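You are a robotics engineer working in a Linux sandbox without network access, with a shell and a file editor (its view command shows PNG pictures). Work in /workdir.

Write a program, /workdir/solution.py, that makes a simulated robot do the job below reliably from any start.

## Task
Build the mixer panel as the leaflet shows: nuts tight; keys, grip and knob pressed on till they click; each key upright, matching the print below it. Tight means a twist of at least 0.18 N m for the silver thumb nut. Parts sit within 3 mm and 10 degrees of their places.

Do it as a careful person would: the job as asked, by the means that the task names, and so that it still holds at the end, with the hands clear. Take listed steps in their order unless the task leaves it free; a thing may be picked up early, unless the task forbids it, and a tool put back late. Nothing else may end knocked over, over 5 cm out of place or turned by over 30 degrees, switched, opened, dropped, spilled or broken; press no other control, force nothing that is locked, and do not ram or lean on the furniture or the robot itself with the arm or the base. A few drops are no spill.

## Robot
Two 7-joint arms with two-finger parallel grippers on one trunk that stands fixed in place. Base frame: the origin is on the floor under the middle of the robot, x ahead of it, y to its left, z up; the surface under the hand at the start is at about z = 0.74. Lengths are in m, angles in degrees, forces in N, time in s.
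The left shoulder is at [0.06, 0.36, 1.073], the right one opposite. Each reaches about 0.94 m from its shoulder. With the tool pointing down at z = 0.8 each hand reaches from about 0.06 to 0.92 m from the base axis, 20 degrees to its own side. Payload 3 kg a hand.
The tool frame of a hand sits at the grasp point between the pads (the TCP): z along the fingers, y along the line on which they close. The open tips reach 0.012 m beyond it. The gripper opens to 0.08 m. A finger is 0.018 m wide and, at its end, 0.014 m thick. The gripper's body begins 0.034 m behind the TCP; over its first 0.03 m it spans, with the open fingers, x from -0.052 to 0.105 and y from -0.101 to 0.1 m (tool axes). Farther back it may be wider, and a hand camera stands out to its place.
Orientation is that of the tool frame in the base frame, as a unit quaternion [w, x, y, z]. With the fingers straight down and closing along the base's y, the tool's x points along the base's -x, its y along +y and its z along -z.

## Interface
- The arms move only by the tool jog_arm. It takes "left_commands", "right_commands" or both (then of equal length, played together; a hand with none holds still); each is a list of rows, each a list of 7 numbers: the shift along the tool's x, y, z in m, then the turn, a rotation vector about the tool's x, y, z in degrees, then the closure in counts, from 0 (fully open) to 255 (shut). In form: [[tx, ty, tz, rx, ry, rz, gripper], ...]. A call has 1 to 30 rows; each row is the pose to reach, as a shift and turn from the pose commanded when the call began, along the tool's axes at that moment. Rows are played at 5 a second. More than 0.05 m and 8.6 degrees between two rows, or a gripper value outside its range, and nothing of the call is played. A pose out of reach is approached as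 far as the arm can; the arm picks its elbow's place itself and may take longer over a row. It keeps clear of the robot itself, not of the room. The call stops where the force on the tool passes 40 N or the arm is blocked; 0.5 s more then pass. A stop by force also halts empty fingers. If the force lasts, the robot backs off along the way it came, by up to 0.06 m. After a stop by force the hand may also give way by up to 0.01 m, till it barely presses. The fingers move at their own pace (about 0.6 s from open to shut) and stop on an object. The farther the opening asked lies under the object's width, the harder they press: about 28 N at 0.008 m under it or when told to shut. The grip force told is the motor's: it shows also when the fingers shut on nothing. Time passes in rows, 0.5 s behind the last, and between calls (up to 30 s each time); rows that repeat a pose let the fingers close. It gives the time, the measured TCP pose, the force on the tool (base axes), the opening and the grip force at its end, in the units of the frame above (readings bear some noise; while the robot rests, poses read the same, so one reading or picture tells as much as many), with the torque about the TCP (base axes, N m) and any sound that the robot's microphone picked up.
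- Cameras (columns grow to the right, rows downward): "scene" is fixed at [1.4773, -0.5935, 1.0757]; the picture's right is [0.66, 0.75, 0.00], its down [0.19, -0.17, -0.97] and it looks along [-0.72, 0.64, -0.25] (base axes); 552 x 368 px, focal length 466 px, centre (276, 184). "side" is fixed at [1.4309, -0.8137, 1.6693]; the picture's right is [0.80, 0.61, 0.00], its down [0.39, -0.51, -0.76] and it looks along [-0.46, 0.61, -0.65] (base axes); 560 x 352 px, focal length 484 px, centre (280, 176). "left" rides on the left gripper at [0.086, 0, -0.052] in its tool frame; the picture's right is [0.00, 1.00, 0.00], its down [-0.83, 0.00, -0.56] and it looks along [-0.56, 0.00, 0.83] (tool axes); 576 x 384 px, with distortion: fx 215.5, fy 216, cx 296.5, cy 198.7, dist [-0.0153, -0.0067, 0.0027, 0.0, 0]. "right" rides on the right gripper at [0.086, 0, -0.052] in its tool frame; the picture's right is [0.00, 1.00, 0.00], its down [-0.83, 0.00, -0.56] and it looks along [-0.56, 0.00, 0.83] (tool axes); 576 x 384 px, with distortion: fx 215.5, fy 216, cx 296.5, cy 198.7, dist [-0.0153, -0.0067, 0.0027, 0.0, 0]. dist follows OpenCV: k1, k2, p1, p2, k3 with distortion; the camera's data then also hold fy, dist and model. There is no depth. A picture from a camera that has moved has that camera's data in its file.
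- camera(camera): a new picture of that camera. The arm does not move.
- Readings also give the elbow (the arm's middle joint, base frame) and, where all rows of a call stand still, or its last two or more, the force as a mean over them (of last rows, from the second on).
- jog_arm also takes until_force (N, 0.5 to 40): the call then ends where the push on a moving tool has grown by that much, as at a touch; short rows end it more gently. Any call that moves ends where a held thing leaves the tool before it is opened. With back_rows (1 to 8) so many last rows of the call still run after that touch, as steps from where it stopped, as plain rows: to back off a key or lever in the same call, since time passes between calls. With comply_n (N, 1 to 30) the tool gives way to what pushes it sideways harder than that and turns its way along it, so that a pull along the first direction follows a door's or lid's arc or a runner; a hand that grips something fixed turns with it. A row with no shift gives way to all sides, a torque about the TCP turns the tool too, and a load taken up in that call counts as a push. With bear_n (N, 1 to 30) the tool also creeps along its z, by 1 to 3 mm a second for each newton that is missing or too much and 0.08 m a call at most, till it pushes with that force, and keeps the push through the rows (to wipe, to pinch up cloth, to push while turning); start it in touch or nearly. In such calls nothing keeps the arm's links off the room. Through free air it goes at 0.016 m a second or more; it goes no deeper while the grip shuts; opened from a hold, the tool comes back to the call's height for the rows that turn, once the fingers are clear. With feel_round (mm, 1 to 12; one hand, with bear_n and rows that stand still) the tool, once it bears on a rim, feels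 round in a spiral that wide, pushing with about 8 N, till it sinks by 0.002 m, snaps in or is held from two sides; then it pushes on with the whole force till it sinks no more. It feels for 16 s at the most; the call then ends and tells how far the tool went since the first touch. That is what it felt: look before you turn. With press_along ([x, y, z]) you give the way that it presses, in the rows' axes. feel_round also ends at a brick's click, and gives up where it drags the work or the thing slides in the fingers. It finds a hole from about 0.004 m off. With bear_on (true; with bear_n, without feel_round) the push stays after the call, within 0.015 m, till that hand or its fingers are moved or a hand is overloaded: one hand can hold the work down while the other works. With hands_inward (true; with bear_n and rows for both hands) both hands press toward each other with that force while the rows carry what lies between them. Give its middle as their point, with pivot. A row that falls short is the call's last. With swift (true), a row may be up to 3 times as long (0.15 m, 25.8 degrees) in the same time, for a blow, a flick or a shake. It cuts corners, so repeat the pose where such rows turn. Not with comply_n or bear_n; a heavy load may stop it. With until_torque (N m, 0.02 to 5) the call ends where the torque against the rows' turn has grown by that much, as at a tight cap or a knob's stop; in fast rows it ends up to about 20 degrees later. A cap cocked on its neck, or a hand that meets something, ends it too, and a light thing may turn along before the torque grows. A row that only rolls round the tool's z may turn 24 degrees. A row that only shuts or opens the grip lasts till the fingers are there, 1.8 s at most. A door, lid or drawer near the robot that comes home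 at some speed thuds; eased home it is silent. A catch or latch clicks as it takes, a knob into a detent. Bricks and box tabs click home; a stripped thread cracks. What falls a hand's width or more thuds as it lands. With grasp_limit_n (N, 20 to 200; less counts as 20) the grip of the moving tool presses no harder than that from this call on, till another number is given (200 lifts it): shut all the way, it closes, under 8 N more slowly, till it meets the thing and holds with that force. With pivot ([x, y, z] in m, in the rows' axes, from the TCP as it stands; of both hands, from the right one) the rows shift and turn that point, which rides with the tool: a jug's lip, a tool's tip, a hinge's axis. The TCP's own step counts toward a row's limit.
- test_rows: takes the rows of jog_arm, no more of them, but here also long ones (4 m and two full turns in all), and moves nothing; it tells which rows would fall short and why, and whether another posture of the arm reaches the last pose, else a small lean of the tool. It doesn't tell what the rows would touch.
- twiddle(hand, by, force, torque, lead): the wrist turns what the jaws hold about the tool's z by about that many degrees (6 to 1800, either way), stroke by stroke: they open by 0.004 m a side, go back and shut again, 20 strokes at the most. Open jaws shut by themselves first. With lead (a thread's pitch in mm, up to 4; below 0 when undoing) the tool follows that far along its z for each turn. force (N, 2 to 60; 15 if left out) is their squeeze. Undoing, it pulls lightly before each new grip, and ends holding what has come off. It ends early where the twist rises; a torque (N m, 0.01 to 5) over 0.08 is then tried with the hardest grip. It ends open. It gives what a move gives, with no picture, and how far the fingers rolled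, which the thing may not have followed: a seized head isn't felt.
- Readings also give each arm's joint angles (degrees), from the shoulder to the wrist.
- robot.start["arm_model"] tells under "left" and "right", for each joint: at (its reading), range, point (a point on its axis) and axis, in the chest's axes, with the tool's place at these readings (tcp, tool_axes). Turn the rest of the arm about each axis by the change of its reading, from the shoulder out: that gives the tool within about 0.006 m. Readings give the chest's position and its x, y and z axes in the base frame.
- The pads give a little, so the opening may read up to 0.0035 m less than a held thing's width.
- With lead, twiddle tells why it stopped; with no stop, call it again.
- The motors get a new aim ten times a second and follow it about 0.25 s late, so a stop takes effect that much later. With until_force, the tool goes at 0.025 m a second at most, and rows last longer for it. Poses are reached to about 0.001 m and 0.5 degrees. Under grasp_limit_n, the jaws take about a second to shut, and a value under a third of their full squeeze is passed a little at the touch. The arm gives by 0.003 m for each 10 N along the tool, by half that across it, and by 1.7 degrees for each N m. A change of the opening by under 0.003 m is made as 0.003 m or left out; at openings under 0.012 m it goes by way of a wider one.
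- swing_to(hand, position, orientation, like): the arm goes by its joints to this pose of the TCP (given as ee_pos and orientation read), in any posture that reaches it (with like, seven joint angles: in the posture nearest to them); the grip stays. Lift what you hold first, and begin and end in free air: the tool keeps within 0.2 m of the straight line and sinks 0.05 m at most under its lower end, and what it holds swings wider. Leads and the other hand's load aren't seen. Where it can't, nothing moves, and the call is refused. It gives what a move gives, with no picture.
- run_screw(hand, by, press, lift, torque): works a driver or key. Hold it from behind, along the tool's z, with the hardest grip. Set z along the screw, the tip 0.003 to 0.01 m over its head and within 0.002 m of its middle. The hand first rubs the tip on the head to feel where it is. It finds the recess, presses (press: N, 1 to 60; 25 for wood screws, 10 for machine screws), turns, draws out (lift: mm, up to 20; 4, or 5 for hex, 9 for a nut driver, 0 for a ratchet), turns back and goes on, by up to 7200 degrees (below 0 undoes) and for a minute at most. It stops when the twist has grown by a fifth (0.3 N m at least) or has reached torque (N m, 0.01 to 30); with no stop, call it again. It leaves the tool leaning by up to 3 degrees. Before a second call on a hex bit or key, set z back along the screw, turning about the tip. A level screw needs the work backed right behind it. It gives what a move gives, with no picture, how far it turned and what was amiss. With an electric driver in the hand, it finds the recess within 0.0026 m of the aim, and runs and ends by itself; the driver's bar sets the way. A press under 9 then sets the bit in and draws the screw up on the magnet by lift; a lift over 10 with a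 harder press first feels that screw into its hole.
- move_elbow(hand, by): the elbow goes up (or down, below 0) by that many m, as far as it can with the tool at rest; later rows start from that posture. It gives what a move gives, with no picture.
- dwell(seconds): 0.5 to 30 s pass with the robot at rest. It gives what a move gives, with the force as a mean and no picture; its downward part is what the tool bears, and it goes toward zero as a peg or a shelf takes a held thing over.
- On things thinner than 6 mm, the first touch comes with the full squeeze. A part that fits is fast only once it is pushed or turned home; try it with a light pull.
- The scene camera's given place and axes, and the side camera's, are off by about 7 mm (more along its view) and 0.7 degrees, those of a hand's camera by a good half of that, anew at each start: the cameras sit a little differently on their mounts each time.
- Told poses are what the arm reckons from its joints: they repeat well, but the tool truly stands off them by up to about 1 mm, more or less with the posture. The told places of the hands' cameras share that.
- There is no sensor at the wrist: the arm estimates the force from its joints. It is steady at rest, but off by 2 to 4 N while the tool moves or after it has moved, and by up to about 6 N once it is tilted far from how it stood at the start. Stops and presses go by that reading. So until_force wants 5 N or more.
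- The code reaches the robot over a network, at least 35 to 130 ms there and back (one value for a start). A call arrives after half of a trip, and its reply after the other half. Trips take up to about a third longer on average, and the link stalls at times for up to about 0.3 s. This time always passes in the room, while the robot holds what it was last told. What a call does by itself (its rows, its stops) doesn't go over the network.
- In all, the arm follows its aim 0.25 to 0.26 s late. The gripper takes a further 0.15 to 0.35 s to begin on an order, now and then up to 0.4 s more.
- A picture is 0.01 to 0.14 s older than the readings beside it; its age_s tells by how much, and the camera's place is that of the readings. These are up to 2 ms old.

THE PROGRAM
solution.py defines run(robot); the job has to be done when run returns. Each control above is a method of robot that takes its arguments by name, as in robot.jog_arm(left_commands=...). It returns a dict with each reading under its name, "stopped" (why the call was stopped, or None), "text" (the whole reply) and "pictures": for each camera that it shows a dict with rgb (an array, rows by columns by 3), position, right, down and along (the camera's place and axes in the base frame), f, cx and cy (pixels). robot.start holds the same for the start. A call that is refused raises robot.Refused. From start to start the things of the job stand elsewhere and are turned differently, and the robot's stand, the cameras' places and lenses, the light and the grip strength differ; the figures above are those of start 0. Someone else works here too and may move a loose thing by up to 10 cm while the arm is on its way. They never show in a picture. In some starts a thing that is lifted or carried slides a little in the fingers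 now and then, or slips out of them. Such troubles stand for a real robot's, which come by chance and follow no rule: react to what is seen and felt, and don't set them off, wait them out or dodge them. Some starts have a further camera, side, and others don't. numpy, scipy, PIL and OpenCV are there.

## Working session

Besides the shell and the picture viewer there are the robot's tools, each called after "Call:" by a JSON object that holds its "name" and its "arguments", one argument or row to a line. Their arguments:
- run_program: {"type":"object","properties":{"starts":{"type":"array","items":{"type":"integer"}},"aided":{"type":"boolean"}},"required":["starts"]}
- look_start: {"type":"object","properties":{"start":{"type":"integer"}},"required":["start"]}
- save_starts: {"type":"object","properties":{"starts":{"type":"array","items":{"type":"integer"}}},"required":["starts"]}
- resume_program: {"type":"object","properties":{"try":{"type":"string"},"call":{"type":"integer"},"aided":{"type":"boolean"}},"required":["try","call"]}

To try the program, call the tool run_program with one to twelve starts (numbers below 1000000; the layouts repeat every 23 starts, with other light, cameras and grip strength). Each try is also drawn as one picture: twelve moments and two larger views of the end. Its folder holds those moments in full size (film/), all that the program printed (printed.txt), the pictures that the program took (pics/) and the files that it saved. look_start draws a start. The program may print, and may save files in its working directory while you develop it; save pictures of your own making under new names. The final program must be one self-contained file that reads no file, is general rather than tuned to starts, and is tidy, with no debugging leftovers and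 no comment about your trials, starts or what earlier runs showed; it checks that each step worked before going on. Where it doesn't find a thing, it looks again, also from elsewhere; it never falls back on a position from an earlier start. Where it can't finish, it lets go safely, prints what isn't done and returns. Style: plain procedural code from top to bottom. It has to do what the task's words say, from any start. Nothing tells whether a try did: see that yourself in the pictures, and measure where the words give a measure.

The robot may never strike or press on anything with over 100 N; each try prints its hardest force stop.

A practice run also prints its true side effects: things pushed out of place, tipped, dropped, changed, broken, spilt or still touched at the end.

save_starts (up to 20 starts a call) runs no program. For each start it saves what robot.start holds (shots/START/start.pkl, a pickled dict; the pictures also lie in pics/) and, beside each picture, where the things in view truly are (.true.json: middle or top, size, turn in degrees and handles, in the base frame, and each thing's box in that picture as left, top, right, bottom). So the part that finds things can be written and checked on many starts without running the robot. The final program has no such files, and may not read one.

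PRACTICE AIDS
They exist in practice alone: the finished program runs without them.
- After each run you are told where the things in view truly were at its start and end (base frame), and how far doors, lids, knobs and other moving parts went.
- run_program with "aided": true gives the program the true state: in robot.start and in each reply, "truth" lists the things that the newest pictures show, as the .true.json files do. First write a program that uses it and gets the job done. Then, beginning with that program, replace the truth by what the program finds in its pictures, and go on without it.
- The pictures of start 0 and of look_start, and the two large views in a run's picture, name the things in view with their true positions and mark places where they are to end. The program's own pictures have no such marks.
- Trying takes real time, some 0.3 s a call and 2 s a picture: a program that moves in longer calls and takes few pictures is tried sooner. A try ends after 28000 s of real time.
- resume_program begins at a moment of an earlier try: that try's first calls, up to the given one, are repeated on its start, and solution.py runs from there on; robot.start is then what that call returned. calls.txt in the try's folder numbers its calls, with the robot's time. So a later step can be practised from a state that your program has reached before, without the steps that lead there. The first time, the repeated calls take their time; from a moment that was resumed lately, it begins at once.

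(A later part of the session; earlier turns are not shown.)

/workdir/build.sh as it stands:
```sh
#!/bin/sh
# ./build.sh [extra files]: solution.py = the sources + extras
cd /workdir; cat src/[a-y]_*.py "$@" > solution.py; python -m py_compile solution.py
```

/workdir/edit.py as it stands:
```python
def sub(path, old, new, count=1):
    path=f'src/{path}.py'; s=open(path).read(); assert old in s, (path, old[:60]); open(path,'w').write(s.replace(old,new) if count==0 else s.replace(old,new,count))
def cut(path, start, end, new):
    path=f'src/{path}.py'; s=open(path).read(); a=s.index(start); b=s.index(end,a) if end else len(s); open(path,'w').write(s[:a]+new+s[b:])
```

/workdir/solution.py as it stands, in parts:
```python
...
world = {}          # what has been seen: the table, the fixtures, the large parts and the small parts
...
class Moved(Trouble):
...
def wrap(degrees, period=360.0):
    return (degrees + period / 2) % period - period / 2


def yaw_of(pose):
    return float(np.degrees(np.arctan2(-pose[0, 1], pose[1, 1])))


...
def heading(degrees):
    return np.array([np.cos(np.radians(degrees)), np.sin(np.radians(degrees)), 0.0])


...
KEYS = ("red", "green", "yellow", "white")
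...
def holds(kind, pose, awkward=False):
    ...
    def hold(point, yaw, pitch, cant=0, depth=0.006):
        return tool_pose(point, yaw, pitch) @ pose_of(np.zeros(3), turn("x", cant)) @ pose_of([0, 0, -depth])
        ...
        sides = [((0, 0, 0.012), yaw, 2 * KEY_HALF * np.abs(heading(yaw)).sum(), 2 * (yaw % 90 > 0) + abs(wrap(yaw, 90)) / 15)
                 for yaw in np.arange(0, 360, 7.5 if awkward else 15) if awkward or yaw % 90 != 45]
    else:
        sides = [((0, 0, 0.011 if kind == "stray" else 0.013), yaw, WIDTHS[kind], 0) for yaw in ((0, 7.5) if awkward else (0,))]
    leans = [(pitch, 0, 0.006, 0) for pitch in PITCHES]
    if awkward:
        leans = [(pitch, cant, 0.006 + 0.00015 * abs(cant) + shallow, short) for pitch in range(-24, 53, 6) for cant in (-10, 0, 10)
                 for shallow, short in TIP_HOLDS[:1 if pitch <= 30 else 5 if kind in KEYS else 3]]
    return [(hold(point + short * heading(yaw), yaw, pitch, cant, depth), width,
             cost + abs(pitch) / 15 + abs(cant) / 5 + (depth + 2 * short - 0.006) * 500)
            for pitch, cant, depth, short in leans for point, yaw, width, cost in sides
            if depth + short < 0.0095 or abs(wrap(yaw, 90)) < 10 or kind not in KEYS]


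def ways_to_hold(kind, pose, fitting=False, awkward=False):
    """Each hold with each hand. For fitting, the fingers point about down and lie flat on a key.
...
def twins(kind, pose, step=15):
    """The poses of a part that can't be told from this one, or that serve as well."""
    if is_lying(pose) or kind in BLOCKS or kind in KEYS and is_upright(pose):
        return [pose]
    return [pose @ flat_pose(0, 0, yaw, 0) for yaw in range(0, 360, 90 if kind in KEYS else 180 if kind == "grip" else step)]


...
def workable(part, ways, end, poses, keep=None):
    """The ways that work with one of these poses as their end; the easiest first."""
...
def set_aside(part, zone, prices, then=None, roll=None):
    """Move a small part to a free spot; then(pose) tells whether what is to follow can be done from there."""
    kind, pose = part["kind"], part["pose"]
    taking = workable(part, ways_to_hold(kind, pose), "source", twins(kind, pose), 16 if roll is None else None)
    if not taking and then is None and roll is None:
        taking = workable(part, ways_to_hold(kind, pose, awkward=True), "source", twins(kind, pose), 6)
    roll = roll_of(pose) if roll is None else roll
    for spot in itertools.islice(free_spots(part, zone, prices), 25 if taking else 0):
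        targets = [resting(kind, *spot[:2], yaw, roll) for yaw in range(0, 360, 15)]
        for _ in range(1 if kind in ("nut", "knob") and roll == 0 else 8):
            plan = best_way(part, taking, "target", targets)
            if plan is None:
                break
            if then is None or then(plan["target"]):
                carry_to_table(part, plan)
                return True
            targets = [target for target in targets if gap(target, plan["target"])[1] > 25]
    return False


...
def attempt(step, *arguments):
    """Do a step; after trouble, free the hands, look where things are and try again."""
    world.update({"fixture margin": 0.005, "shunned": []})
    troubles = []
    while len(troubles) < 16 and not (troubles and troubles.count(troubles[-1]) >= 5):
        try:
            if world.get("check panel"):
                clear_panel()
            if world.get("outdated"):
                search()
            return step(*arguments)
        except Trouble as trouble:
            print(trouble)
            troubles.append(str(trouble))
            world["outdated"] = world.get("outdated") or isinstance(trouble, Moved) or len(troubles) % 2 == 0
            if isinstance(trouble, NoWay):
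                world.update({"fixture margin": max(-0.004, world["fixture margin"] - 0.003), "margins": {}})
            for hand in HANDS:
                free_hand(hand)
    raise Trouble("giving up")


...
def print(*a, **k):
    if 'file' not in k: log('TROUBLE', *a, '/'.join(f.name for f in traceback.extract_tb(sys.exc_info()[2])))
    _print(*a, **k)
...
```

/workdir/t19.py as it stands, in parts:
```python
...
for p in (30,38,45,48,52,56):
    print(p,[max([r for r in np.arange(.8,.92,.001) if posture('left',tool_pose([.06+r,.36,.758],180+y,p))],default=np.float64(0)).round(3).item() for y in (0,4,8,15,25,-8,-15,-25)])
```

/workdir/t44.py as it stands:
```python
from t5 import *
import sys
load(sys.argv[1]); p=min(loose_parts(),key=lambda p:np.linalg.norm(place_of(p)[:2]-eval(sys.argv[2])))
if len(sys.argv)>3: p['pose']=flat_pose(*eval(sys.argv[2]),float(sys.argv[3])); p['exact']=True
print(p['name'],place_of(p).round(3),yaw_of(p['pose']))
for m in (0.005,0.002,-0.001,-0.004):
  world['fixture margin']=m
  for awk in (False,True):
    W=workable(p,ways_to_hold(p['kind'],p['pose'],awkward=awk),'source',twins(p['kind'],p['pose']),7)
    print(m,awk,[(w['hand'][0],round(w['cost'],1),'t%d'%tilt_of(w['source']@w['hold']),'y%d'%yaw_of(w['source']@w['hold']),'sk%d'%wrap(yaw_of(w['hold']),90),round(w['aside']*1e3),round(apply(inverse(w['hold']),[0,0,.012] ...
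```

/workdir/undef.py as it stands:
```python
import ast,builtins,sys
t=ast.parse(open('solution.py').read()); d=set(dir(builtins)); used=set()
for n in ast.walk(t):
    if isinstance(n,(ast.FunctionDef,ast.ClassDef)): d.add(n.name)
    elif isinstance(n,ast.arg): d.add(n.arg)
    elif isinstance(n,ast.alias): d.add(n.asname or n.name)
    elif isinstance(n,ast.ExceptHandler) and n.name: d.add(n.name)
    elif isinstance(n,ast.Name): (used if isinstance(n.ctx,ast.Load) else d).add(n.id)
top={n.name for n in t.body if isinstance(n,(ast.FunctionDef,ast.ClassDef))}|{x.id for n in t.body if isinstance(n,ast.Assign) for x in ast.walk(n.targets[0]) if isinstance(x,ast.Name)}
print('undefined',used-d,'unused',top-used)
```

```bash
cd /workdir; cat > e1.py <<'E'
from edit import *
sub('j_carry','''    return [(hold(point + short * heading(yaw), yaw, pitch, cant, depth), width,
             cost + abs(pitch) / 15 + abs(cant) / 5 + (depth + 2 * short - 0.006) * 500)
            for pitch, cant, depth, short in leans for point, yaw, width, cost in sides
            if depth + short < 0.0095 or abs(wrap(yaw, 90)) < 10 or kind not in KEYS]''','''    found = [(hold(point + short * heading(yaw), yaw, pitch, cant, depth), width,
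              cost + abs(pitch) / 15 + abs(cant) / 5 + (depth + 2 * short - 0.006) * 500, depth + short < 0.0095)
             for pitch, cant, depth, short in leans for point, yaw, width, cost in sides if not short or abs(wrap(yaw, 90)) < 10]
    return [(tool, width, cost) for tool, width, cost, deep in found if deep or kind not in KEYS or abs(wrap(yaw_of(tool), 90)) < 10]''')
sub('k_shift','''        taking = workable(part, ways_to_hold(kind, pose, awkward=True), "source", twins(kind, pose), 6)
''','''        ways = [way for way in ways_to_hold(kind, pose, awkward=True) if way["cost"] < 12 or world["fixture margin"] < 0]
        taking = workable(part, ways, "source", twins(kind, pose), 6)
''')
sub('n_run','len(troubles) < 16 and not (troubles and troubles.count(troubles[-1]) >= 5)','len(troubles) < 24 and not (troubles and troubles.count(troubles[-1]) >= 6)')
E
python3 e1.py; ./build.sh; python3 undef.py; python3 t44.py runs/027_start61/cp_9.pkl "(0.4925,-0.3903)" 21.2 | sed 's/np.float64//g' | grep True | cut -c1-200; python3 t44.py runs/027_start56/cp_10.pkl "(0.889,0.057)" | sed 's/np.float64//g' | grep True | cut -c1-200; timeout 200 python3 t4.py 15 & timeout 200 python3 t4.py 10; wait; grep -n -i "start\b\|trial\|run [0-9]\|debug\|TODO" solution.py | grep '#\|"""' ; awk 'length>135' solution.py | wc -l; wc solution.py
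```

```text
undefined set() unused {'run'}
0.005 True []
0.002 True [('r', (10.5), 't48', 'y43', 'sk22', 0, 9)]
-0.001 True [('r', (8.6), 't48', 'y43', 'sk22', 0, 6), ('r', (9.2), 't48', 'y43', 'sk22', 0, 9), ('r', (22.8), 't48', 'y28', 'sk7', 0, 20)]
-0.004 True [('r', (8.0), 't42', 'y43', 'sk22', 0, 6), ('r', (8.6), 't48', 'y43', 'sk22', 0, 6), ('r', (8.8), 't42', 'y43', 'sk22', 0, 9), ('r', (9.2), 't48', 'y43', 'sk22', 0, 9), ('r', (22.0), 't48'
0.005 True []
0.002 True [('l', (23.5), 't36', 'y172', 'sk-7', 0, 18), ('l', (25.8), 't37', 'y-178', 'sk1', 0, 19)]
-0.001 True [('l', (22.5), 't36', 'y172', 'sk-7', 0, 18), ('l', (25.8), 't37', 'y-178', 'sk1', 0, 19)]
-0.004 True [('l', (22.5), 't36', 'y172', 'sk-7', 0, 18), ('l', (25.8), 't37', 'y-178', 'sk1', 0, 19)]
10 [0.69 0.19] 93 calls 329 takes 26 32s boa2/4 red2/6 [no hand can bring the red 1 to its place;no hand can bring the red 1 to its place] red2/2 gre2/1 yel2/1 gri3/3
15 [ 0.72 -0.07] 97 calls 390 takes 32 37s cha7/6 boa3/2 red2/9 [no hand can bring the red 2 to its place] gre2/1 gre2/1 gri3/5
2
  2614  16356 131329 solution.py
```

```bash
cd /workdir; cat src/h_survey.py
```

```text
# ---------------------------------------------------------------- finding things

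def part_named(name):
    return next((part for part in world["parts"] if part["name"] == name), None)


def small_parts():
    return [part for part in world["parts"] if part["kind"] in PIECES]


def place_of(part):
    return middle_of(part["kind"], part["pose"]) if part["kind"] in PIECES else part["pose"][:3, 3]


def covered_boxes():
    """The boxes in whose pictures no loose small part is to be looked for."""
    rows = fixture_rows()
    for part in world["parts"]:
        if part["kind"] in BLOCKS:
            top = WALL_TOP if part["kind"] == "chassis" else 0.003
            rows += part_rows(part) + [box_row(part["pose"], (0, 0, *HALF_SIZE[part["kind"]], top), 0)]
        elif part["fitted"]:
            rows += part_rows(part)
    return boxes_of(rows)


def panel():
    return part_named("chassis")["pose"]


def seat(x, y, z):
    return panel() @ pose_of([x, y, z])


def nut_on(stud):
    return next((part for part in small_parts() if part["fitted"] and part["kind"] == "nut"
                 and np.linalg.norm(apply(inverse(panel()), place_of(part))[:2] - stud) < 0.01), None)


def top_layer():
    return next(part for part in map(part_named, reversed(BLOCKS)) if part and (part["fitted"] or part["kind"] == "chassis"))


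def flats_left():
    return [part for part in map(part_named, HANDLES) if part and not part["fitted"]]


def lies_on_panel(part):
    points = apply(inverse(panel()) @ part["pose"], outline(0, 0, *HALF_SIZE[part["kind"]], 0, 0.02)[:, :3])
    return within(*points.T[:2], (0, 0, *HALF_SIZE["chassis"]), -0.015).any() or gap(part["pose"], panel())[0] < 0.06


def move_panel(pose):
    """Enter the chassis' pose; what is fitted moves with it."""
    change = flat_pose(*pose[:2, 3], yaw_of(pose)) @ inverse(panel())
    for part in world["parts"]:
        if part["fitted"] or part["kind"] == "chassis":
            part["pose"] = change @ part["pose"]


def overview():
    """Views of the whole table from high above."""
    views, near = [], min(HANDS, key=lambda hand: gap(robot_state[hand]["aim"], resting_pose(hand))[0] < 0.02)
    for hand in sorted(HANDS, key=lambda hand: hand != near):
        for x, y, pitch in ((0.74, 0.22, 3), (0.52, 0.33, 25)):
            travel(hand, tool_pose([x, y * SIDE[hand], 1.12], 0, pitch), WIDE_OPEN, make_room="inland" in world)
            views.append(look(hand))
    return views


def map_room(views):
    shares = colour_map(views)
    table = spot_table(shares)
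    world.update(inland=ndimage.distance_transform_edt(table) * CELL, fixtures=spot_fixtures(views, shares, table), margins={})


def list_large(views):
    """Enter the panel and the large parts that are not yet on it. Gives the names of those not found."""
    missing = []
    for name in reversed(BLOCKS):
        part = part_named(name)
        of_panel = part is not None and (part["fitted"] or name == "chassis")
        if of_panel and (part is not top_layer() or any(map(lies_on_panel, flats_left()))):
            continue
        level = part["pose"][2, 3] if of_panel else TABLE
        pose, score = best_match(colour_map(views, level), lambda x, y: pattern(name, x, y), 0.19, world["inland"] > 0.02, z=level)
        if of_panel and gap(pose, part["pose"])[1] > 90:
            pose = pose @ flat_pose(0, 0, 180, 0)
        if score < 0.42:
            missing.append(name)
        elif part is None:
            world["parts"].append({"name": name, "kind": name, "pose": pose, "exact": False, "fitted": False})
        elif gap(pose, part["pose"])[0] > 0.012 or gap(pose, part["pose"])[1] > 6:
            move_panel(pose) if of_panel else part.update(pose=pose)
            part["exact"] = False
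    return missing


def loose_parts():
    return [part for part in small_parts() if not part["fitted"]]


def strike_off(parts):
    world["parts"] = [part for part in world["parts"] if not any(part is other for other in parts)]


def list_small(views, anew=True):
    """Enter the loose small parts in these views; what is known of one that has not moved is kept."""
    unseen = loose_parts()
    for kind, place in spot_small(views, covered_boxes()):
        same = [part for part in loose_parts() if np.linalg.norm(place_of(part)[:2] - place[:2]) < 0.012
                and (part["kind"] == kind or part["exact"] and part["kind"] in LOOKALIKES.get(kind, ()))]
        known = max(same, key=lambda part: part["exact"], default=None)
        unseen = [part for part in unseen if part is not known]
        if not same:
            world["parts"].append({"name": None, "kind": kind, "pose": resting(kind, *place[:2], 0), "exact": False,
                                   "fitted": False})
    strike_off(unseen if anew else [])


def closer_looks(place):
    """Views from lower down that cover the table piece by piece, beginning near a place."""
    spots = np.stack([MAP_X, MAP_Y, np.full_like(MAP_X, TABLE)], -1)[10::36, 4::48].reshape(-1, 3)
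    for spot in sorted(spots[cell_values(world["inland"], spots) > 0], key=lambda spot: np.linalg.norm(spot - place)):
        choices = [(slant / 15 + strain + effort(hand, tool) / 2, hand, tool)
                   for hand in HANDS for tool, slant, strain in vantage_points(hand, spot, (0.28,))]
        if choices and distances(spot[None], boxes_of(fixture_rows())).min(initial=1) > -0.04:
            yield look_from(*min(choices, key=lambda choice: choice[0])[1:])


def search():
    """Look over the table and list all parts anew."""
    views = overview()
    map_room(views)
    missing = list_large(views)
    for view in closer_looks(np.array([0.8, 0.0, TABLE])) if missing else ():
        views.append(view)
        missing = list_large(views)
        if not missing:
            break
    if missing:
        raise Trouble(f"not found: {', '.join(missing)}")
    list_small(views)
    world["outdated"] = False


def spot_near(views, part, level=None):
    """A rough pose of a large part that lies at most a hand's width from where it was."""
    near = np.hypot(MAP_X - part["pose"][0, 3], MAP_Y - part["pose"][1, 3]) < 0.13
    yaws = np.arange(-87, 88, 3) + yaw_of(part["pose"])
    yaws = yaws if part["fitted"] or part["kind"] == "chassis" else np.r_[yaws, yaws + 180]
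    level = part["pose"][2, 3] if level is None else level
    return best_match(colour_map(views, level), lambda x, y: pattern(part["kind"], x, y), 0.19, near, yaws, level)[0]


def calibrate(hand):
    """Find how this hand's camera truly sits, from views all round the nearest flat part."""
    for part in sorted(map(part_named, ("plate", "board")), key=lambda p: np.linalg.norm(place_of(p) - shoulder_of(hand))):
        points = apply(part["pose"], EDGES[part["kind"]][::5, :3])
        choices = [(tool, strain + 6 * (1 - in_picture(hand, tool, points)))
                   for tool, _, strain in vantage_points(hand, place_of(part), (0.17, 0.24))
                   if in_picture(hand, tool, points) > 0.55]
        chosen = []
        while choices and len(chosen) < 6:
            chosen.append(max(choices, key=lambda c: min([100] + [gap(c[0], tool)[1] + 150 * gap(c[0], tool)[0]
                                                                 for tool in chosen]) - 8 * c[1])[0])
        views, guesses = [], []
        for tool in sorted(chosen, key=lambda tool: posture(hand, tool)["roll"]):
            views.append(look_from(hand, tool))
            guesses.append(spot_near(views[-1:], part))
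        robot_state[hand]["correction"] = solve_mount(views, part["kind"], guesses) if views else None
        if robot_state[hand]["correction"] is not None:
            views = [view_of(hand, view["picture"]) for view in views]
            part["pose"] = fit_edges(views, EDGES[part["kind"]], spot_near(views, part))[0]
            return
        if any(gap(guess, part["pose"])[0] > 0.035 for guess in guesses[-1:]):
            raise Moved(f"the {part['name']} is not where it was")
    raise Trouble(f"the {hand} hand's camera could not be calibrated")


def survey():
    """Map the room, calibrate both cameras and list the parts."""
    if not world["parts"]:
        for hand in HANDS:
            slide(hand, raised(tcp(hand), max(0.0, 1.12 - tcp(hand)[2, 3])), jaws=WIDE_OPEN)
        search()
    for hand in HANDS[::-1]:
        if robot_state[hand]["correction"] is None:
            calibrate(hand)
    search()
```

```bash
cd /workdir; ./build.sh; python3 undef.py; cp solution.py bak/final_1335.py; cp -r src bak/src_1335; awk 'length>132 {print FILENAME": "FNR": "length}' solution.py
```

```text
undefined set() unused {'run'}
solution.py: 894: 134
solution.py: 1085: 138
solution.py: 1618: 133
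solution.py: 1701: 135
solution.py: 1899: 134
solution.py: 1957: 134
solution.py: 2371: 134
solution.py: 2404: 145
solution.py: 2479: 134
solution.py: 2480: 134
```

Call:
{"name": "run_program", "arguments": {
  "starts": [79,81,84,70,71,72,74,78,83,85,88,89]
}}

```text
start 79: the program ran to its end; ended at 1886 s after 666 calls; force stops 0; side effects: none; picture: runs/029_start79/film.png
truly, at the start (base frame, m): panel chassis middle [0.715, 0.16, 0.76], turned 90.0 degrees; circuit board middle [0.785, -0.166, 0.763], turned -2.0 degrees; face plate middle [0.828, 0.533, 0.752], turned -114.0 degrees; silver thumb nut middle [0.596, 0.366, 0.748], turned 108.0 degrees; silver thumb nut middle [0.539, 0.116, 0.748], turned 37.0 degrees; silver thumb nut middle [0.647, 0.4, 0.748], turned -115.0 degrees; silver thumb nut middle [0.597, 0.494, 0.748], turned -92.0 degrees; red key cap middle [0.889, 0.057, 0.748], turned -29.0 degrees; red key cap middle [0.584, 0.11, 0.748], turned -159.0 degrees; red key cap middle [0.468, -0.139, 0.748], turned -13.0 degrees; red key cap middle [0.572, 0.259, 0.748], turned -43.0 degrees; green key cap middle [0.846, 0.139, 0.748], turned 50.0 degrees; green key cap middle [0.59, 0.026, 0.748], turned -11.0 degrees; green key cap middle [0.584, -0.1, 0.748], turned 159.0 degrees; green key cap middle [0.613, -0.053, 0.748], turned -11.0 degrees; white key cap middle [0.688, -0.047, 0.748], turned 3.0 degrees
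truly, at the end (base frame, m): panel chassis middle [0.692, 0.182, 0.76], turned 95.0 degrees; circuit board middle [0.693, 0.182, 0.781], turned 95.0 degrees; face plate middle [0.692, 0.182, 0.778], turned 95.0 degrees; silver thumb nut middle [0.761, 0.059, 0.777], turned 73.0 degrees; silver thumb nut middle [0.623, 0.304, 0.777], turned -45.0 degrees; silver thumb nut middle [0.645, 0.049, 0.777], turned -153.0 degrees; silver thumb nut middle [0.738, 0.314, 0.777], turned -137.0 degrees; red key cap middle [0.697, 0.092, 0.775], turned 95.0 degrees; red key cap middle [0.694, 0.124, 0.775], turned 95.0 degrees; red key cap middle [0.691, 0.156, 0.775], turned 95.0 degrees; red key cap middle [0.688, 0.187, 0.775], turned 95.0 degrees; green key cap middle [0.737, 0.095, 0.775], turned 95.0 degrees; green key cap middle [0.734, 0.127, 0.775], turned 95.0 degrees; green key cap middle [0.731, 0.159, 0.775], turned 95.0 degrees; green key cap middle [0.728, 0.191, 0.775], turned 95.0 degrees; white key cap middle [0.681, 0.271, 0.775], turned 95.0 degrees
no hand can bring the red 1 to its place
no hand can bring the red 1 to its place

start 81: the program ran to its end; ended at 2792 s after 1087 calls; force stops 0; side effects: none; picture: runs/029_start81/film.png
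truly, at the start (base frame, m): panel chassis middle [0.843, 0.073, 0.76], turned 79.0 degrees; circuit board middle [0.956, -0.283, 0.763], turned -101.0 degrees; face plate middle [0.917, 0.418, 0.752], turned -101.0 degrees; silver thumb nut middle [0.68, 0.352, 0.748], turned -3.0 degrees; silver thumb nut middle [0.666, 0.104, 0.748], turned 114.0 degrees; silver thumb nut middle [0.622, 0.169, 0.748], turned -25.0 degrees; silver thumb nut middle [0.687, 0.164, 0.748], turned -98.0 degrees; red key cap middle [0.756, -0.146, 0.748], turned 106.0 degrees; red key cap middle [0.785, -0.285, 0.748], turned 9.0 degrees; red key cap middle [0.59, -0.174, 0.748], turned -10.0 degrees; red key cap middle [0.692, -0.301, 0.748], turned -150.0 degrees; green key cap middle [0.762, -0.365, 0.748], turned -20.0 degrees; green key cap middle [0.677, -0.065, 0.748], turned -71.0 degrees; green key cap middle [0.692, -0.404, 0.748], turned -84.0 degrees; green key cap middle [0.61, 0.043, 0.748], turned -165.0 degrees; white key cap middle [0.671, -0.257, 0.748], turned -71.0 degrees
truly, at the end (base frame, m): panel chassis middle [0.742, -0.263, 0.76], turned 99.0 degrees; circuit board middle [0.743, -0.262, 0.781], turned 99.0 degrees; face plate middle [0.742, -0.262, 0.778], turned 99.0 degrees; silver thumb nut middle [0.665, -0.145, 0.777], turned 61.0 degrees; silver thumb nut middle [0.819, -0.38, 0.777], turned -102.0 degrees; silver thumb nut middle [0.779, -0.127, 0.777], turned 34.0 degrees; silver thumb nut middle [0.705, -0.398, 0.777], turned -136.0 degrees; red key cap middle [0.753, -0.351, 0.775], turned 100.0 degrees; red key cap middle [0.748, -0.32, 0.775], turned 99.0 degrees; red key cap middle [0.743, -0.288, 0.775], turned 100.0 degrees; red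 key cap middle [0.738, -0.256, 0.775], turned 99.0 degrees; green key cap middle [0.792, -0.345, 0.775], turned 99.0 degrees; green key cap middle [0.787, -0.313, 0.775], turned 99.0 degrees; green key cap middle [0.782, -0.282, 0.775], turned 99.0 degrees; green key cap middle [0.777, -0.25, 0.775], turned 100.0 degrees; white key cap middle [0.724, -0.174, 0.775], turned 99.0 degrees
the chassis is not where it was
the nut does not go over its stud
the left hand was stopped on its way: stopped in row 3 (left hand): the held thing left the tool; the commanded pose is now the measured one
the knob has left the fingers

start 84: the program ran to its end; ended at 2250 s after 856 calls; force stops 0; side effects: none; picture: runs/029_start84/film.png
truly, at the start (base frame, m): panel chassis middle [0.843, -0.09, 0.76], turned 165.0 degrees; circuit board middle [0.9, -0.354, 0.763], turned 15.0 degrees; face plate middle [0.817, 0.241, 0.752], turned -7.0 degrees; silver thumb nut middle [0.693, 0.082, 0.748], turned 159.0 degrees; silver thumb nut middle [0.562, 0.109, 0.748], turned 85.0 degrees; silver thumb nut middle [0.589, 0.042, 0.748], turned -12.0 degrees; silver thumb nut middle [0.523, 0.235, 0.748], turned 144.0 degrees; red key cap middle [0.658, -0.345, 0.748], turned -148.0 degrees; red key cap middle [0.491, -0.391, 0.748], turned 21.0 degrees; red key cap middle [0.564, -0.119, 0.748], turned -85.0 degrees; red key cap middle [0.664, -0.449, 0.748], turned -47.0 degrees; green key cap middle [0.596, -0.28, 0.748], turned -120.0 degrees; green key cap middle [0.74, 0.09, 0.748], turned 69.0 degrees; green key cap middle [0.715, -0.231, 0.748], turned -2.0 degrees; green key cap middle [0.674, -0.261, 0.748], turned -145.0 degrees; white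 key cap middle [0.638, -0.095, 0.748], turned 58.0 degrees
truly, at the end (base frame, m): panel chassis middle [0.711, -0.055, 0.76], turned 88.0 degrees; circuit board middle [0.712, -0.055, 0.781], turned 88.0 degrees; face plate middle [0.712, -0.054, 0.778], turned 88.0 degrees; silver thumb nut middle [0.659, 0.075, 0.777], turned 139.0 degrees; silver thumb nut middle [0.648, -0.18, 0.777], turned -95.0 degrees; silver thumb nut middle [0.764, -0.185, 0.777], turned -53.0 degrees; silver thumb nut middle [0.775, 0.071, 0.777], turned -79.0 degrees; red key cap middle [0.705, -0.145, 0.775], turned 88.0 degrees; red key cap middle [0.706, -0.113, 0.775], turned 88.0 degrees; red key cap middle [0.707, -0.081, 0.775], turned 88.0 degrees; red key cap middle [0.709, -0.049, 0.775], turned 88.0 degrees; green key cap middle [0.745, -0.147, 0.775], turned 87.0 degrees; green key cap middle [0.746, -0.115, 0.775], turned 87.0 degrees; green key cap middle [0.747, -0.083, 0.775], turned 87.0 degrees; green key cap middle [0.749, -0.051, 0.775], turned 87.0 degrees; white key cap middle [0.712, 0.035, 0.775], turned 87.0 degrees
no hand can bring the red 2 to its place
no hand can bring the red 2 to its place
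the right hand was stopped on its way: stopped in row 6 (right hand): the held thing left the tool; the commanded pose is now the measured one
the right hand was stopped on its way: stopped in row 9 (right hand): the held thing left the tool; the commanded pose is now the measured one
the left hand was stopped on its way: stopped in row 4 (left hand): the held thing left the tool; the commanded pose is now the measured one
the left hand does not get to its place

start 70: the program ran to its end; ended at 1919 s after 625 calls; force stops 0; side effects: none; picture: runs/029_start70/film.png
truly, at the start (base frame, m): panel chassis middle [0.767, 0.188, 0.76], turned 97.0 degrees; circuit board middle [0.804, -0.147, 0.763], turned 175.0 degrees; face plate middle [0.641, 0.55, 0.752], turned 97.0 degrees; silver thumb nut middle [0.488, 0.391, 0.748], turned -130.0 degrees; silver thumb nut middle [0.589, 0.123, 0.748], turned -40.0 degrees; silver thumb nut middle [0.639, 0.171, 0.748], turned 92.0 degrees; silver thumb nut middle [0.51, 0.469, 0.748], turned -81.0 degrees; red key cap middle [0.851, -0.021, 0.748], turned -96.0 degrees; red key cap middle [0.529, -0.3, 0.748], turned -154.0 degrees; red key cap middle [0.589, 0.332, 0.748], turned 11.0 degrees; red key cap middle [0.637, 0.249, 0.748], turned 158.0 degrees; green key cap middle [0.553, 0.047, 0.748], turned -117.0 degrees; green key cap middle [0.547, 0.187, 0.748], turned -53.0 degrees; green key cap middle [0.358, -0.046, 0.748], turned -170.0 degrees; green key cap middle [0.599, -0.135, 0.748], turned -172.0 degrees; white key cap middle [0.377, -0.082, 0.748], turned -6.0 degrees
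truly, at the end (base frame, m): panel chassis middle [0.729, 0.204, 0.76], turned 79.0 degrees; circuit board middle [0.729, 0.204, 0.781], turned 79.0 degrees; face plate middle [0.73, 0.205, 0.778], turned 79.0 degrees; silver thumb nut middle [0.81, 0.319, 0.777], turned 15.0 degrees; silver thumb nut middle [0.648, 0.089, 0.777], turned -64.0 degrees; silver thumb nut middle [0.762, 0.068, 0.777], turned 29.0 degrees; silver thumb nut middle [0.696, 0.341, 0.777], turned -100.0 degrees; red key cap middle [0.709, 0.116, 0.775], turned 78.0 degrees; red key cap middle [0.715, 0.147, 0.775], turned 79.0 degrees; red key cap middle [0.721, 0.179, 0.775], turned 79.0 degrees; red key cap middle [0.727, 0.21, 0.775], turned 79.0 degrees; green key cap middle [0.748, 0.108, 0.775], turned 79.0 degrees; green key cap middle [0.754, 0.14, 0.775], turned 79.0 degrees; green key cap middle [0.76, 0.171, 0.775], turned 79.0 degrees; green key cap middle [0.766, 0.203, 0.775], turned 80.0 degrees; white key cap middle [0.742, 0.293, 0.775], turned 79.0 degrees
a nut part is not where it was

start 71: the program ran to its end; ended at 2181 s after 794 calls; force stops 0; side effects: none; picture: runs/029_start71/film.png
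truly, at the start (base frame, m): panel chassis middle [0.857, 0.009, 0.76], turned -176.0 degrees; circuit board middle [0.901, -0.305, 0.763], turned 82.0 degrees; face plate middle [0.908, 0.339, 0.752], turned -157.0 degrees; silver thumb nut middle [0.583, 0.085, 0.748], turned 30.0 degrees; silver thumb nut middle [0.665, 0.247, 0.748], turned 12.0 degrees; silver thumb nut middle [0.637, 0.327, 0.748], turned 20.0 degrees; silver thumb nut middle [0.529, 0.312, 0.748], turned 127.0 degrees; red key cap middle [0.722, -0.189, 0.748], turned 74.0 degrees; red key cap middle [0.61, -0.373, 0.748], turned -79.0 degrees; red key cap middle [0.652, -0.286, 0.748], turned 162.0 degrees; red key cap middle [0.795, -0.128, 0.748], turned -69.0 degrees; green key cap middle [0.58, -0.188, 0.748], turned 120.0 degrees; green key cap middle [0.626, -0.472, 0.748], turned -62.0 degrees; green key cap middle [0.72, -0.118, 0.748], turned 89.0 degrees; green key cap middle [0.655, -0.358, 0.748], turned 149.0 degrees; white key cap middle [0.603, -0.042, 0.748], turned 39.0 degrees
truly, at the end (base frame, m): panel chassis middle [0.692, 0.047, 0.76], turned -97.0 degrees; circuit board middle [0.693, 0.046, 0.781], turned -97.0 degrees; face plate middle [0.692, 0.046, 0.778], turned -97.0 degrees; silver thumb nut middle [0.619, -0.073, 0.777], turned 20.0 degrees; silver thumb nut middle [0.65, 0.181, 0.777], turned -14.0 degrees; silver thumb nut middle [0.734, -0.087, 0.777], turned 166.0 degrees; silver thumb nut middle [0.765, 0.167, 0.777], turned -125.0 degrees; red key cap middle [0.708, 0.135, 0.775], turned -97.0 degrees; red key cap middle [0.704, 0.103, 0.775], turned -98.0 degrees; red key cap middle [0.7, 0.071, 0.775], turned -96.0 degrees; red key cap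 middle [0.696, 0.039, 0.775], turned -97.0 degrees; green key cap middle [0.668, 0.14, 0.775], turned -97.0 degrees; green key cap middle [0.664, 0.108, 0.775], turned -97.0 degrees; green key cap middle [0.66, 0.076, 0.775], turned -97.0 degrees; green key cap middle [0.656, 0.044, 0.775], turned -97.0 degrees; white key cap middle [0.686, -0.044, 0.775], turned -97.0 degrees
the grip is not between the fingers
the chassis is not where it was

start 72: the program ran to its end; ended at 2054 s after 744 calls; force stops 0; side effects: none; picture: runs/029_start72/film.png
truly, at the start (base frame, m): panel chassis middle [0.823, -0.1, 0.76], turned -171.0 degrees; circuit board middle [0.916, -0.409, 0.763], turned -164.0 degrees; face plate middle [0.731, 0.305, 0.752], turned 114.0 degrees; silver thumb nut middle [0.586, 0.004, 0.748], turned -63.0 degrees; silver thumb nut middle [0.818, 0.045, 0.748], turned 127.0 degrees; silver thumb nut middle [0.69, 0.086, 0.748], turned 137.0 degrees; silver thumb nut middle [0.638, -0.009, 0.748], turned 99.0 degrees; red key cap middle [0.593, -0.232, 0.748], turned 16.0 degrees; red key cap middle [0.552, -0.335, 0.748], turned 52.0 degrees; red key cap middle [0.626, -0.187, 0.748], turned -49.0 degrees; red key cap middle [0.722, -0.466, 0.748], turned 2.0 degrees; green key cap middle [0.578, -0.084, 0.748], turned -19.0 degrees; green key cap middle [0.603, -0.276, 0.748], turned -30.0 degrees; green key cap middle [0.646, -0.316, 0.748], turned 9.0 degrees; green key cap middle [0.638, -0.123, 0.748], turned -134.0 degrees; white key cap middle [0.598, -0.454, 0.748], turned 89.0 degrees
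truly, at the end (base frame, m): panel chassis middle [0.7, -0.239, 0.76], turned -111.0 degrees; circuit board middle [0.7, -0.239, 0.781], turned -111.0 degrees; face plate middle [0.699, -0.239, 0.778], turned -111.0 degrees; silver thumb nut middle [0.8, -0.141, 0.777], turned 158.0 degrees; silver thumb nut middle [0.707, -0.379, 0.777], turned 65.0 degrees; silver thumb nut middle [0.599, -0.338, 0.777], turned 103.0 degrees; silver thumb nut middle [0.692, -0.099, 0.777], turned 75.0 degrees; red key cap middle [0.736, -0.156, 0.775], turned -111.0 degrees; red key cap middle [0.725, -0.186, 0.775], turned -111.0 degrees; red key cap middle [0.713, -0.216, 0.775], turned -111.0 degrees; red key cap middle [0.702, -0.246, 0.775], turned -111.0 degrees; green key cap middle [0.699, -0.142, 0.775], turned -111.0 degrees; green key cap middle [0.688, -0.172, 0.775], turned -110.0 degrees; green key cap middle [0.676, -0.202, 0.775], turned -111.0 degrees; green key cap middle [0.665, -0.232, 0.775], turned -111.0 degrees; white key cap middle [0.672, -0.324, 0.775], turned -111.0 degrees
a green part is not where it was

start 74: the program crashed; ended at 1301 s after 411 calls; force stops 0; side effects: none; picture: runs/029_start74/film.png
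truly, at the start (base frame, m): panel chassis middle [0.907, 0.074, 0.76], turned 17.0 degrees; circuit board middle [0.933, -0.269, 0.763], turned 124.0 degrees; face plate middle [0.899, 0.411, 0.752], turned 107.0 degrees; silver thumb nut middle [0.693, 0.19, 0.748], turned -174.0 degrees; silver thumb nut middle [0.683, 0.136, 0.748], turned -152.0 degrees; silver thumb nut middle [0.694, -0.072, 0.748], turned 77.0 degrees; silver thumb nut middle [0.633, 0.372, 0.748], turned 36.0 degrees; red key cap middle [0.59, -0.304, 0.748], turned 134.0 degrees; red key cap middle [0.727, -0.428, 0.748], turned 7.0 degrees; red key cap middle [0.596, 0.063, 0.748], turned 136.0 degrees; red key cap middle [0.683, -0.167, 0.748], turned 178.0 degrees; green key cap middle [0.754, -0.081, 0.748], turned 122.0 degrees; green key cap middle [0.591, 0.14, 0.748], turned 166.0 degrees; green key cap middle [0.614, -0.202, 0.748], turned 137.0 degrees; green key cap middle [0.684, -0.347, 0.748], turned -61.0 degrees; white key cap middle [0.733, -0.123, 0.748], turned -143.0 degrees
truly, at the end (base frame, m): panel chassis middle [0.692, 0.158, 0.76], turned -87.0 degrees; circuit board middle [0.692, 0.157, 0.781], turned -88.0 degrees; face plate middle [0.692, 0.157, 0.778], turned -88.0 degrees; silver thumb nut middle [0.756, 0.032, 0.783], turned 175.0 degrees; silver thumb nut middle [0.64, 0.027, 0.777], turned 176.0 degrees; silver thumb nut middle [0.744, 0.288, 0.777], turned 85.0 degrees; silver thumb nut middle [0.628, 0.283, 0.777], turned 7.0 degrees; red key cap middle [0.59, -0.304, 0.748], turned 134.0 degrees; red key cap middle [0.727, -0.428, 0.748], turned 7.0 degrees; red key cap middle [0.635, -0.11, 0.748], turned 180.0 degrees; red key cap middle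 [0.683, -0.167, 0.748], turned 178.0 degrees; green key cap middle [0.754, -0.081, 0.748], turned 122.0 degrees; green key cap middle [0.665, 0.428, 0.748], turned 0.0 degrees; green key cap middle [0.614, -0.202, 0.748], turned 137.0 degrees; green key cap middle [0.684, -0.347, 0.748], turned -61.0 degrees; white key cap middle [0.733, -0.123, 0.748], turned -143.0 degrees
the left hand was stopped on its way: stopped in row 8 (left hand): the held thing left the tool; the commanded pose is now the measured one
Traceback (most recent call last):
  File "solution.py", line 2605, in run
    attempt(*steps[0][1:])
    ~~~~~~~^^^^^^^^^^^^^^^
  File "solution.py", line 2575, in attempt
    return step(*arguments)
  File "solution.py", line 2479, in screw_on
    room = min(clearance(hand, raised(tool, -0.006), opening, boxes) for tool in tools if posture(hand, raised(tool, -0.006)))
ValueError: min() iterable argument is empty

start 78: the program ran to its end; ended at 2023 s after 712 calls; force stops 0; side effects: none; picture: runs/029_start78/film.png
truly, at the start (base frame, m): panel chassis middle [0.789, 0.053, 0.76], turned -175.0 degrees; circuit board middle [0.923, -0.308, 0.763], turned 81.0 degrees; face plate middle [0.849, 0.343, 0.752], turned 79.0 degrees; silver thumb nut middle [0.706, 0.33, 0.748], turned 131.0 degrees; silver thumb nut middle [0.532, 0.327, 0.748], turned 91.0 degrees; silver thumb nut middle [0.616, 0.215, 0.748], turned 177.0 degrees; silver thumb nut middle [0.706, 0.189, 0.748], turned -28.0 degrees; red key cap middle [0.666, -0.191, 0.748], turned 77.0 degrees; red key cap middle [0.64, -0.442, 0.748], turned 108.0 degrees; red key cap middle [0.679, -0.139, 0.748], turned 178.0 degrees; red key cap middle [0.753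, -0.089, 0.748], turned -136.0 degrees; green key cap middle [0.471, -0.192, 0.748], turned -69.0 degrees; green key cap middle [0.832, -0.095, 0.748], turned -123.0 degrees; green key cap middle [0.606, -0.309, 0.748], turned -33.0 degrees; green key cap middle [0.543, -0.191, 0.748], turned 106.0 degrees; white key cap middle [0.703, -0.091, 0.748], turned 177.0 degrees
truly, at the end (base frame, m): panel chassis middle [0.703, 0.029, 0.76], turned -103.0 degrees; circuit board middle [0.702, 0.03, 0.781], turned -103.0 degrees; face plate middle [0.702, 0.03, 0.778], turned -103.0 degrees; silver thumb nut middle [0.619, -0.083, 0.777], turned 75.0 degrees; silver thumb nut middle [0.732, -0.108, 0.777], turned -62.0 degrees; silver thumb nut middle [0.674, 0.167, 0.777], turned 150.0 degrees; silver thumb nut middle [0.787, 0.142, 0.777], turned -49.0 degrees; red key cap middle [0.726, 0.117, 0.775], turned -103.0 degrees; red key cap middle [0.719, 0.086, 0.775], turned -103.0 degrees; red key cap middle [0.712, 0.055, 0.775], turned -103.0 degrees; red key cap middle [0.705, 0.024, 0.775], turned -103.0 degrees; green key cap middle [0.687, 0.126, 0.775], turned -103.0 degrees; green key cap middle [0.68, 0.095, 0.775], turned -103.0 degrees; green key cap middle [0.673, 0.064, 0.775], turned -103.0 degrees; green key cap middle [0.666, 0.032, 0.775], turned -103.0 degrees; white key cap middle [0.687, -0.058, 0.775], turned -102.0 degrees

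start 83: the program ran to its end; ended at 1681 s after 539 calls; force stops 0; side effects: none; picture: runs/029_start83/film.png
truly, at the start (base frame, m): panel chassis middle [0.549, -0.137, 0.76], turned 162.0 degrees; circuit board middle [0.53, 0.07, 0.763], turned 2.0 degrees; face plate middle [0.568, -0.628, 0.752], turned -140.0 degrees; silver thumb nut middle [0.734, -0.316, 0.748], turned 63.0 degrees; silver thumb nut middle [0.466, -0.338, 0.748], turned -156.0 degrees; silver thumb nut middle [0.812, -0.225, 0.748], turned -11.0 degrees; silver thumb nut middle [0.615, -0.33, 0.748], turned -83.0 degrees; red key cap middle [0.764, 0.33, 0.748], turned -148.0 degrees; red key cap middle [0.638, 0.342, 0.748], turned 7.0 degrees; red key cap middle [0.771, 0.011, 0.748], turned -139.0 degrees; red key cap middle [0.797, -0.063, 0.748], turned -125.0 degrees; green key cap middle [0.702, 0.054, 0.748], turned -11.0 degrees; green key cap middle [0.74, 0.179, 0.748], turned -3.0 degrees; green key cap middle [0.737, 0.219, 0.748], turned -88.0 degrees; green key cap middle [0.513, 0.192, 0.748], turned -134.0 degrees; white key cap middle [0.855, 0.106, 0.748], turned 8.0 degrees
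truly, at the end (base frame, m): panel chassis middle [0.548, -0.139, 0.76], turned 162.0 degrees; circuit board middle [0.549, -0.14, 0.781], turned 162.0 degrees; face plate middle [0.548, -0.14, 0.778], turned 162.0 degrees; silver thumb nut middle [0.444, -0.044, 0.777], turned 100.0 degrees; silver thumb nut middle [0.652, -0.234, 0.777], turned -159.0 degrees; silver thumb nut middle [0.408, -0.154, 0.777], turned -13.0 degrees; silver thumb nut middle [0.688, -0.124, 0.777], turned -63.0 degrees; red key cap middle [0.633, -0.172, 0.775], turned 162.0 degrees; red key cap middle [0.603, -0.162, 0.775], turned 162.0 degrees; red key cap middle [0.572, -0.152, 0.775], turned 162.0 degrees; red key cap middle [0.542, -0.142, 0.775], turned 162.0 degrees; green key cap middle [0.646, -0.134, 0.775], turned 162.0 degrees; green key cap middle [0.615, -0.124, 0.775], turned 162.0 degrees; green key cap middle [0.585, -0.114, 0.775], turned 162.0 degrees; green key cap middle [0.554, -0.104, 0.775], turned 163.0 degrees; white key cap middle [0.462, -0.116, 0.775], turned 162.0 degrees
the red 4 lies otherwise than planned

start 85: the program ran to its end; ended at 2454 s after 914 calls; force stops 0; side effects: none; picture: runs/029_start85/film.png
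truly, at the start (base frame, m): panel chassis middle [0.889, 0.093, 0.76], turned -130.0 degrees; circuit board middle [0.953, -0.335, 0.763], turned -94.0 degrees; face plate middle [0.912, 0.466, 0.752], turned 106.0 degrees; silver thumb nut middle [0.641, 0.088, 0.748], turned 78.0 degrees; silver thumb nut middle [0.655, 0.343, 0.748], turned 93.0 degrees; silver thumb nut middle [0.662, 0.208, 0.748], turned 78.0 degrees; silver thumb nut middle [0.588, 0.414, 0.748], turned 97.0 degrees; red key cap middle [0.692, 0.08, 0.748], turned -144.0 degrees; red key cap middle [0.651, 0.042, 0.748], turned 57.0 degrees; red key cap middle [0.737, -0.154, 0.748], turned 107.0 degrees; red key cap middle [0.702, -0.2, 0.748], turned 84.0 degrees; green key cap middle [0.623, -0.189, 0.748], turned 125.0 degrees; green key cap middle [0.729, -0.363, 0.748], turned 85.0 degrees; green key cap middle [0.701, -0.254, 0.748], turned 121.0 degrees; green key cap middle [0.779, -0.306, 0.748], turned -176.0 degrees; white key cap middle [0.587, -0.291, 0.748], turned 104.0 degrees
truly, at the end (base frame, m): panel chassis middle [0.702, 0.236, 0.76], turned -78.0 degrees; circuit board middle [0.703, 0.235, 0.781], turned -78.0 degrees; face plate middle [0.702, 0.235, 0.778], turned -79.0 degrees; silver thumb nut middle [0.671, 0.099, 0.777], turned -65.0 degrees; silver thumb nut middle [0.784, 0.122, 0.777], turned 59.0 degrees; silver thumb nut middle [0.733, 0.373, 0.777], turned 49.0 degrees; silver thumb nut middle [0.619, 0.349, 0.777], turned -66.0 degrees; red key cap middle [0.688, 0.324, 0.775], turned -79.0 degrees; red key cap middle [0.695, 0.293, 0.775], turned -79.0 degrees; red key cap middle [0.701, 0.261, 0.775], turned -79.0 degrees; red key cap middle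 [0.708, 0.23, 0.775], turned -79.0 degrees; green key cap middle [0.649, 0.316, 0.775], turned -79.0 degrees; green key cap middle [0.656, 0.285, 0.775], turned -79.0 degrees; green key cap middle [0.662, 0.253, 0.775], turned -79.0 degrees; green key cap middle [0.669, 0.222, 0.775], turned -79.0 degrees; white key cap middle [0.725, 0.148, 0.775], turned -79.0 degrees
the plate is not where it was
the left hand was stopped on its way: stopped in row 4 (left hand): the held thing left the tool; the commanded pose is now the measured one

start 88: the program ran to its end; ended at 1719 s after 554 calls; force stops 0; side effects: none; picture: runs/029_start88/film.png
truly, at the start (base frame, m): panel chassis middle [0.488, -0.259, 0.76], turned 164.0 degrees; circuit board middle [0.494, 0.156, 0.763], turned -33.0 degrees; face plate middle [0.527, -0.562, 0.752], turned 152.0 degrees; silver thumb nut middle [0.682, -0.163, 0.748], turned 40.0 degrees; silver thumb nut middle [0.727, -0.285, 0.748], turned 8.0 degrees; silver thumb nut middle [0.771, -0.34, 0.748], turned -116.0 degrees; silver thumb nut middle [0.748, -0.608, 0.748], turned 61.0 degrees; red key cap middle [0.814, -0.145, 0.748], turned 175.0 degrees; red key cap middle [0.657, -0.01, 0.748], turned 141.0 degrees; red key cap middle [0.897, 0.135, 0.748], turned -83.0 degrees; red key cap middle [0.804, -0.09, 0.748], turned 118.0 degrees; green key cap middle [0.763, 0.128, 0.748], turned 169.0 degrees; green key cap middle [0.61, -0.055, 0.748], turned -28.0 degrees; green key cap middle [0.728, 0.017, 0.748], turned 0.0 degrees; green key cap middle [0.52, -0.016, 0.748], turned -80.0 degrees; white key cap middle [0.897, 0.07, 0.748], turned 112.0 degrees
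truly, at the end (base frame, m): panel chassis middle [0.487, -0.259, 0.76], turned 164.0 degrees; circuit board middle [0.488, -0.26, 0.781], turned 164.0 degrees; face plate middle [0.488, -0.26, 0.778], turned 164.0 degrees; silver thumb nut middle [0.626, -0.24, 0.777], turned 24.0 degrees; silver thumb nut middle [0.594, -0.351, 0.777], turned -8.0 degrees; silver thumb nut middle [0.381, -0.168, 0.777], turned -95.0 degrees; silver thumb nut middle [0.348, -0.279, 0.777], turned 150.0 degrees; red key cap middle [0.573, -0.289, 0.775], turned 164.0 degrees; red key cap middle [0.542, -0.28, 0.775], turned 163.0 degrees; red key cap middle [0.512, -0.271, 0.775], turned 164.0 degrees; red key cap middle [0.481, -0.262, 0.775], turned 164.0 degrees; green key cap middle [0.584, -0.251, 0.775], turned 163.0 degrees; green key cap middle [0.553, -0.242, 0.775], turned 163.0 degrees; green key cap middle [0.523, -0.233, 0.775], turned 164.0 degrees; green key cap middle [0.492, -0.224, 0.775], turned 163.0 degrees; white key cap middle [0.4, -0.239, 0.775], turned 164.0 degrees
no hand can bring the red 3 to its place
no hand can bring the red 3 to its place
no hand can bring the red 3 to its place

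start 89: the program ran to its end; ended at 2278 s after 795 calls; force stops 0; side effects: none; picture: runs/029_start89/film.png
truly, at the start (base frame, m): panel chassis middle [0.874, 0.154, 0.76], turned -152.0 degrees; circuit board middle [0.862, -0.166, 0.763], turned -93.0 degrees; face plate middle [0.862, 0.516, 0.752], turned -114.0 degrees; silver thumb nut middle [0.591, 0.595, 0.748], turned -115.0 degrees; silver thumb nut middle [0.666, 0.305, 0.748], turned 99.0 degrees; silver thumb nut middle [0.662, 0.251, 0.748], turned 50.0 degrees; silver thumb nut middle [0.637, 0.126, 0.748], turned -125.0 degrees; red key cap middle [0.701, -0.198, 0.748], turned 139.0 degrees; red key cap middle [0.589, -0.089, 0.748], turned -160.0 degrees; red key cap middle [0.562, 0.026, 0.748], turned -41.0 degrees; red key cap middle [0.68, 0.076, 0.748], turned -47.0 degrees; green key cap middle [0.638, -0.204, 0.748], turned 118.0 degrees; green key cap middle [0.467, -0.12, 0.748], turned 127.0 degrees; green key cap middle [0.629, -0.254, 0.748], turned 50.0 degrees; green key cap middle [0.567, 0.084, 0.748], turned 147.0 degrees; white key cap middle [0.704, -0.104, 0.748], turned 103.0 degrees
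truly, at the end (base frame, m): panel chassis middle [0.716, 0.114, 0.76], turned -107.0 degrees; circuit board middle [0.717, 0.114, 0.781], turned -107.0 degrees; face plate middle [0.717, 0.113, 0.778], turned -107.0 degrees; silver thumb nut middle [0.734, -0.026, 0.777], turned -24.0 degrees; silver thumb nut middle [0.699, 0.253, 0.777], turned 95.0 degrees; silver thumb nut middle [0.623, 0.009, 0.777], turned 67.0 degrees; silver thumb nut middle [0.81, 0.219, 0.777], turned -141.0 degrees; red key cap middle [0.747, 0.199, 0.775], turned -108.0 degrees; red key cap middle [0.738, 0.168, 0.775], turned -107.0 degrees; red key cap middle [0.728, 0.137, 0.775], turned -107.0 degrees; red key cap middle [0.719, 0.107, 0.775], turned -108.0 degrees; green key cap middle [0.709, 0.21, 0.775], turned -107.0 degrees; green key cap middle [0.7, 0.18, 0.775], turned -108.0 degrees; green key cap middle [0.69, 0.149, 0.775], turned -107.0 degrees; green key cap middle [0.681, 0.119, 0.775], turned -108.0 degrees; white key cap middle [0.694, 0.027, 0.775], turned -107.0 degrees
the left hand was stopped on its way: stopped in row 4 (left hand): the held thing left the tool; the commanded pose is now the measured one
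no hand can bring the green 2 to its place
the white has left the fingers
```

```bash
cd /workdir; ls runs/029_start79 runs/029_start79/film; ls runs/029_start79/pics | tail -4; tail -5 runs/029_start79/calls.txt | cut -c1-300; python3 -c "
from PIL import Image; print(Image.open('runs/029_start79/film.png').size)"; grep -n "min(\|max(\|argm\|\[0\]\[" solution.py | grep "for .* in .* if \|min(choices\|max(choices" | cut -c1-175
```

```text
runs/029_start79:
calls.txt
film
film.png
pics
printed.txt
solution.py

runs/029_start79/film:
00_0s.png
01_46s.png
02_84s.png
03_141s.png
04_217s.png
05_318s.png
06_446s.png
07_793s.png
08_1181s.png
09_1391s.png
10_1626s.png
11_1886s.png
705_left.json
705_left.png
713_left.json
713_left.png
662 1878.7 s jog_arm
663 1880.3 s jog_arm
664 1881.7 s jog_arm
665 1884.8 s jog_arm
666 1885.8 s jog_arm
(1280, 1000)
636:    return [pose for pose, overlap in fits if overlap > max(0.7, max(fit[1] for fit in fits) - 0.14)]
1311:            yield look_from(*min(choices, key=lambda choice: choice[0])[1:])
1348:            chosen.append(max(choices, key=lambda c: min([100] + [gap(c[0], tool)[1] + 150 * gap(c[0], tool)[0]
1461:            return min(choices, key=lambda choice: choice[0])[1:]
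1497:    return look_from(*min(choices, key=lambda choice: choice[0])[1:]) if choices else None
1548:        _, hand, number, tool = min(choices, key=lambda choice: choice[0])
2479:            room = min(clearance(hand, raised(tool, -0.006), opening, boxes) for tool in tools if posture(hand, raised(tool, -0.006)))
2483:    _, hand, tool = min(choices, key=lambda choice: choice[0])
```

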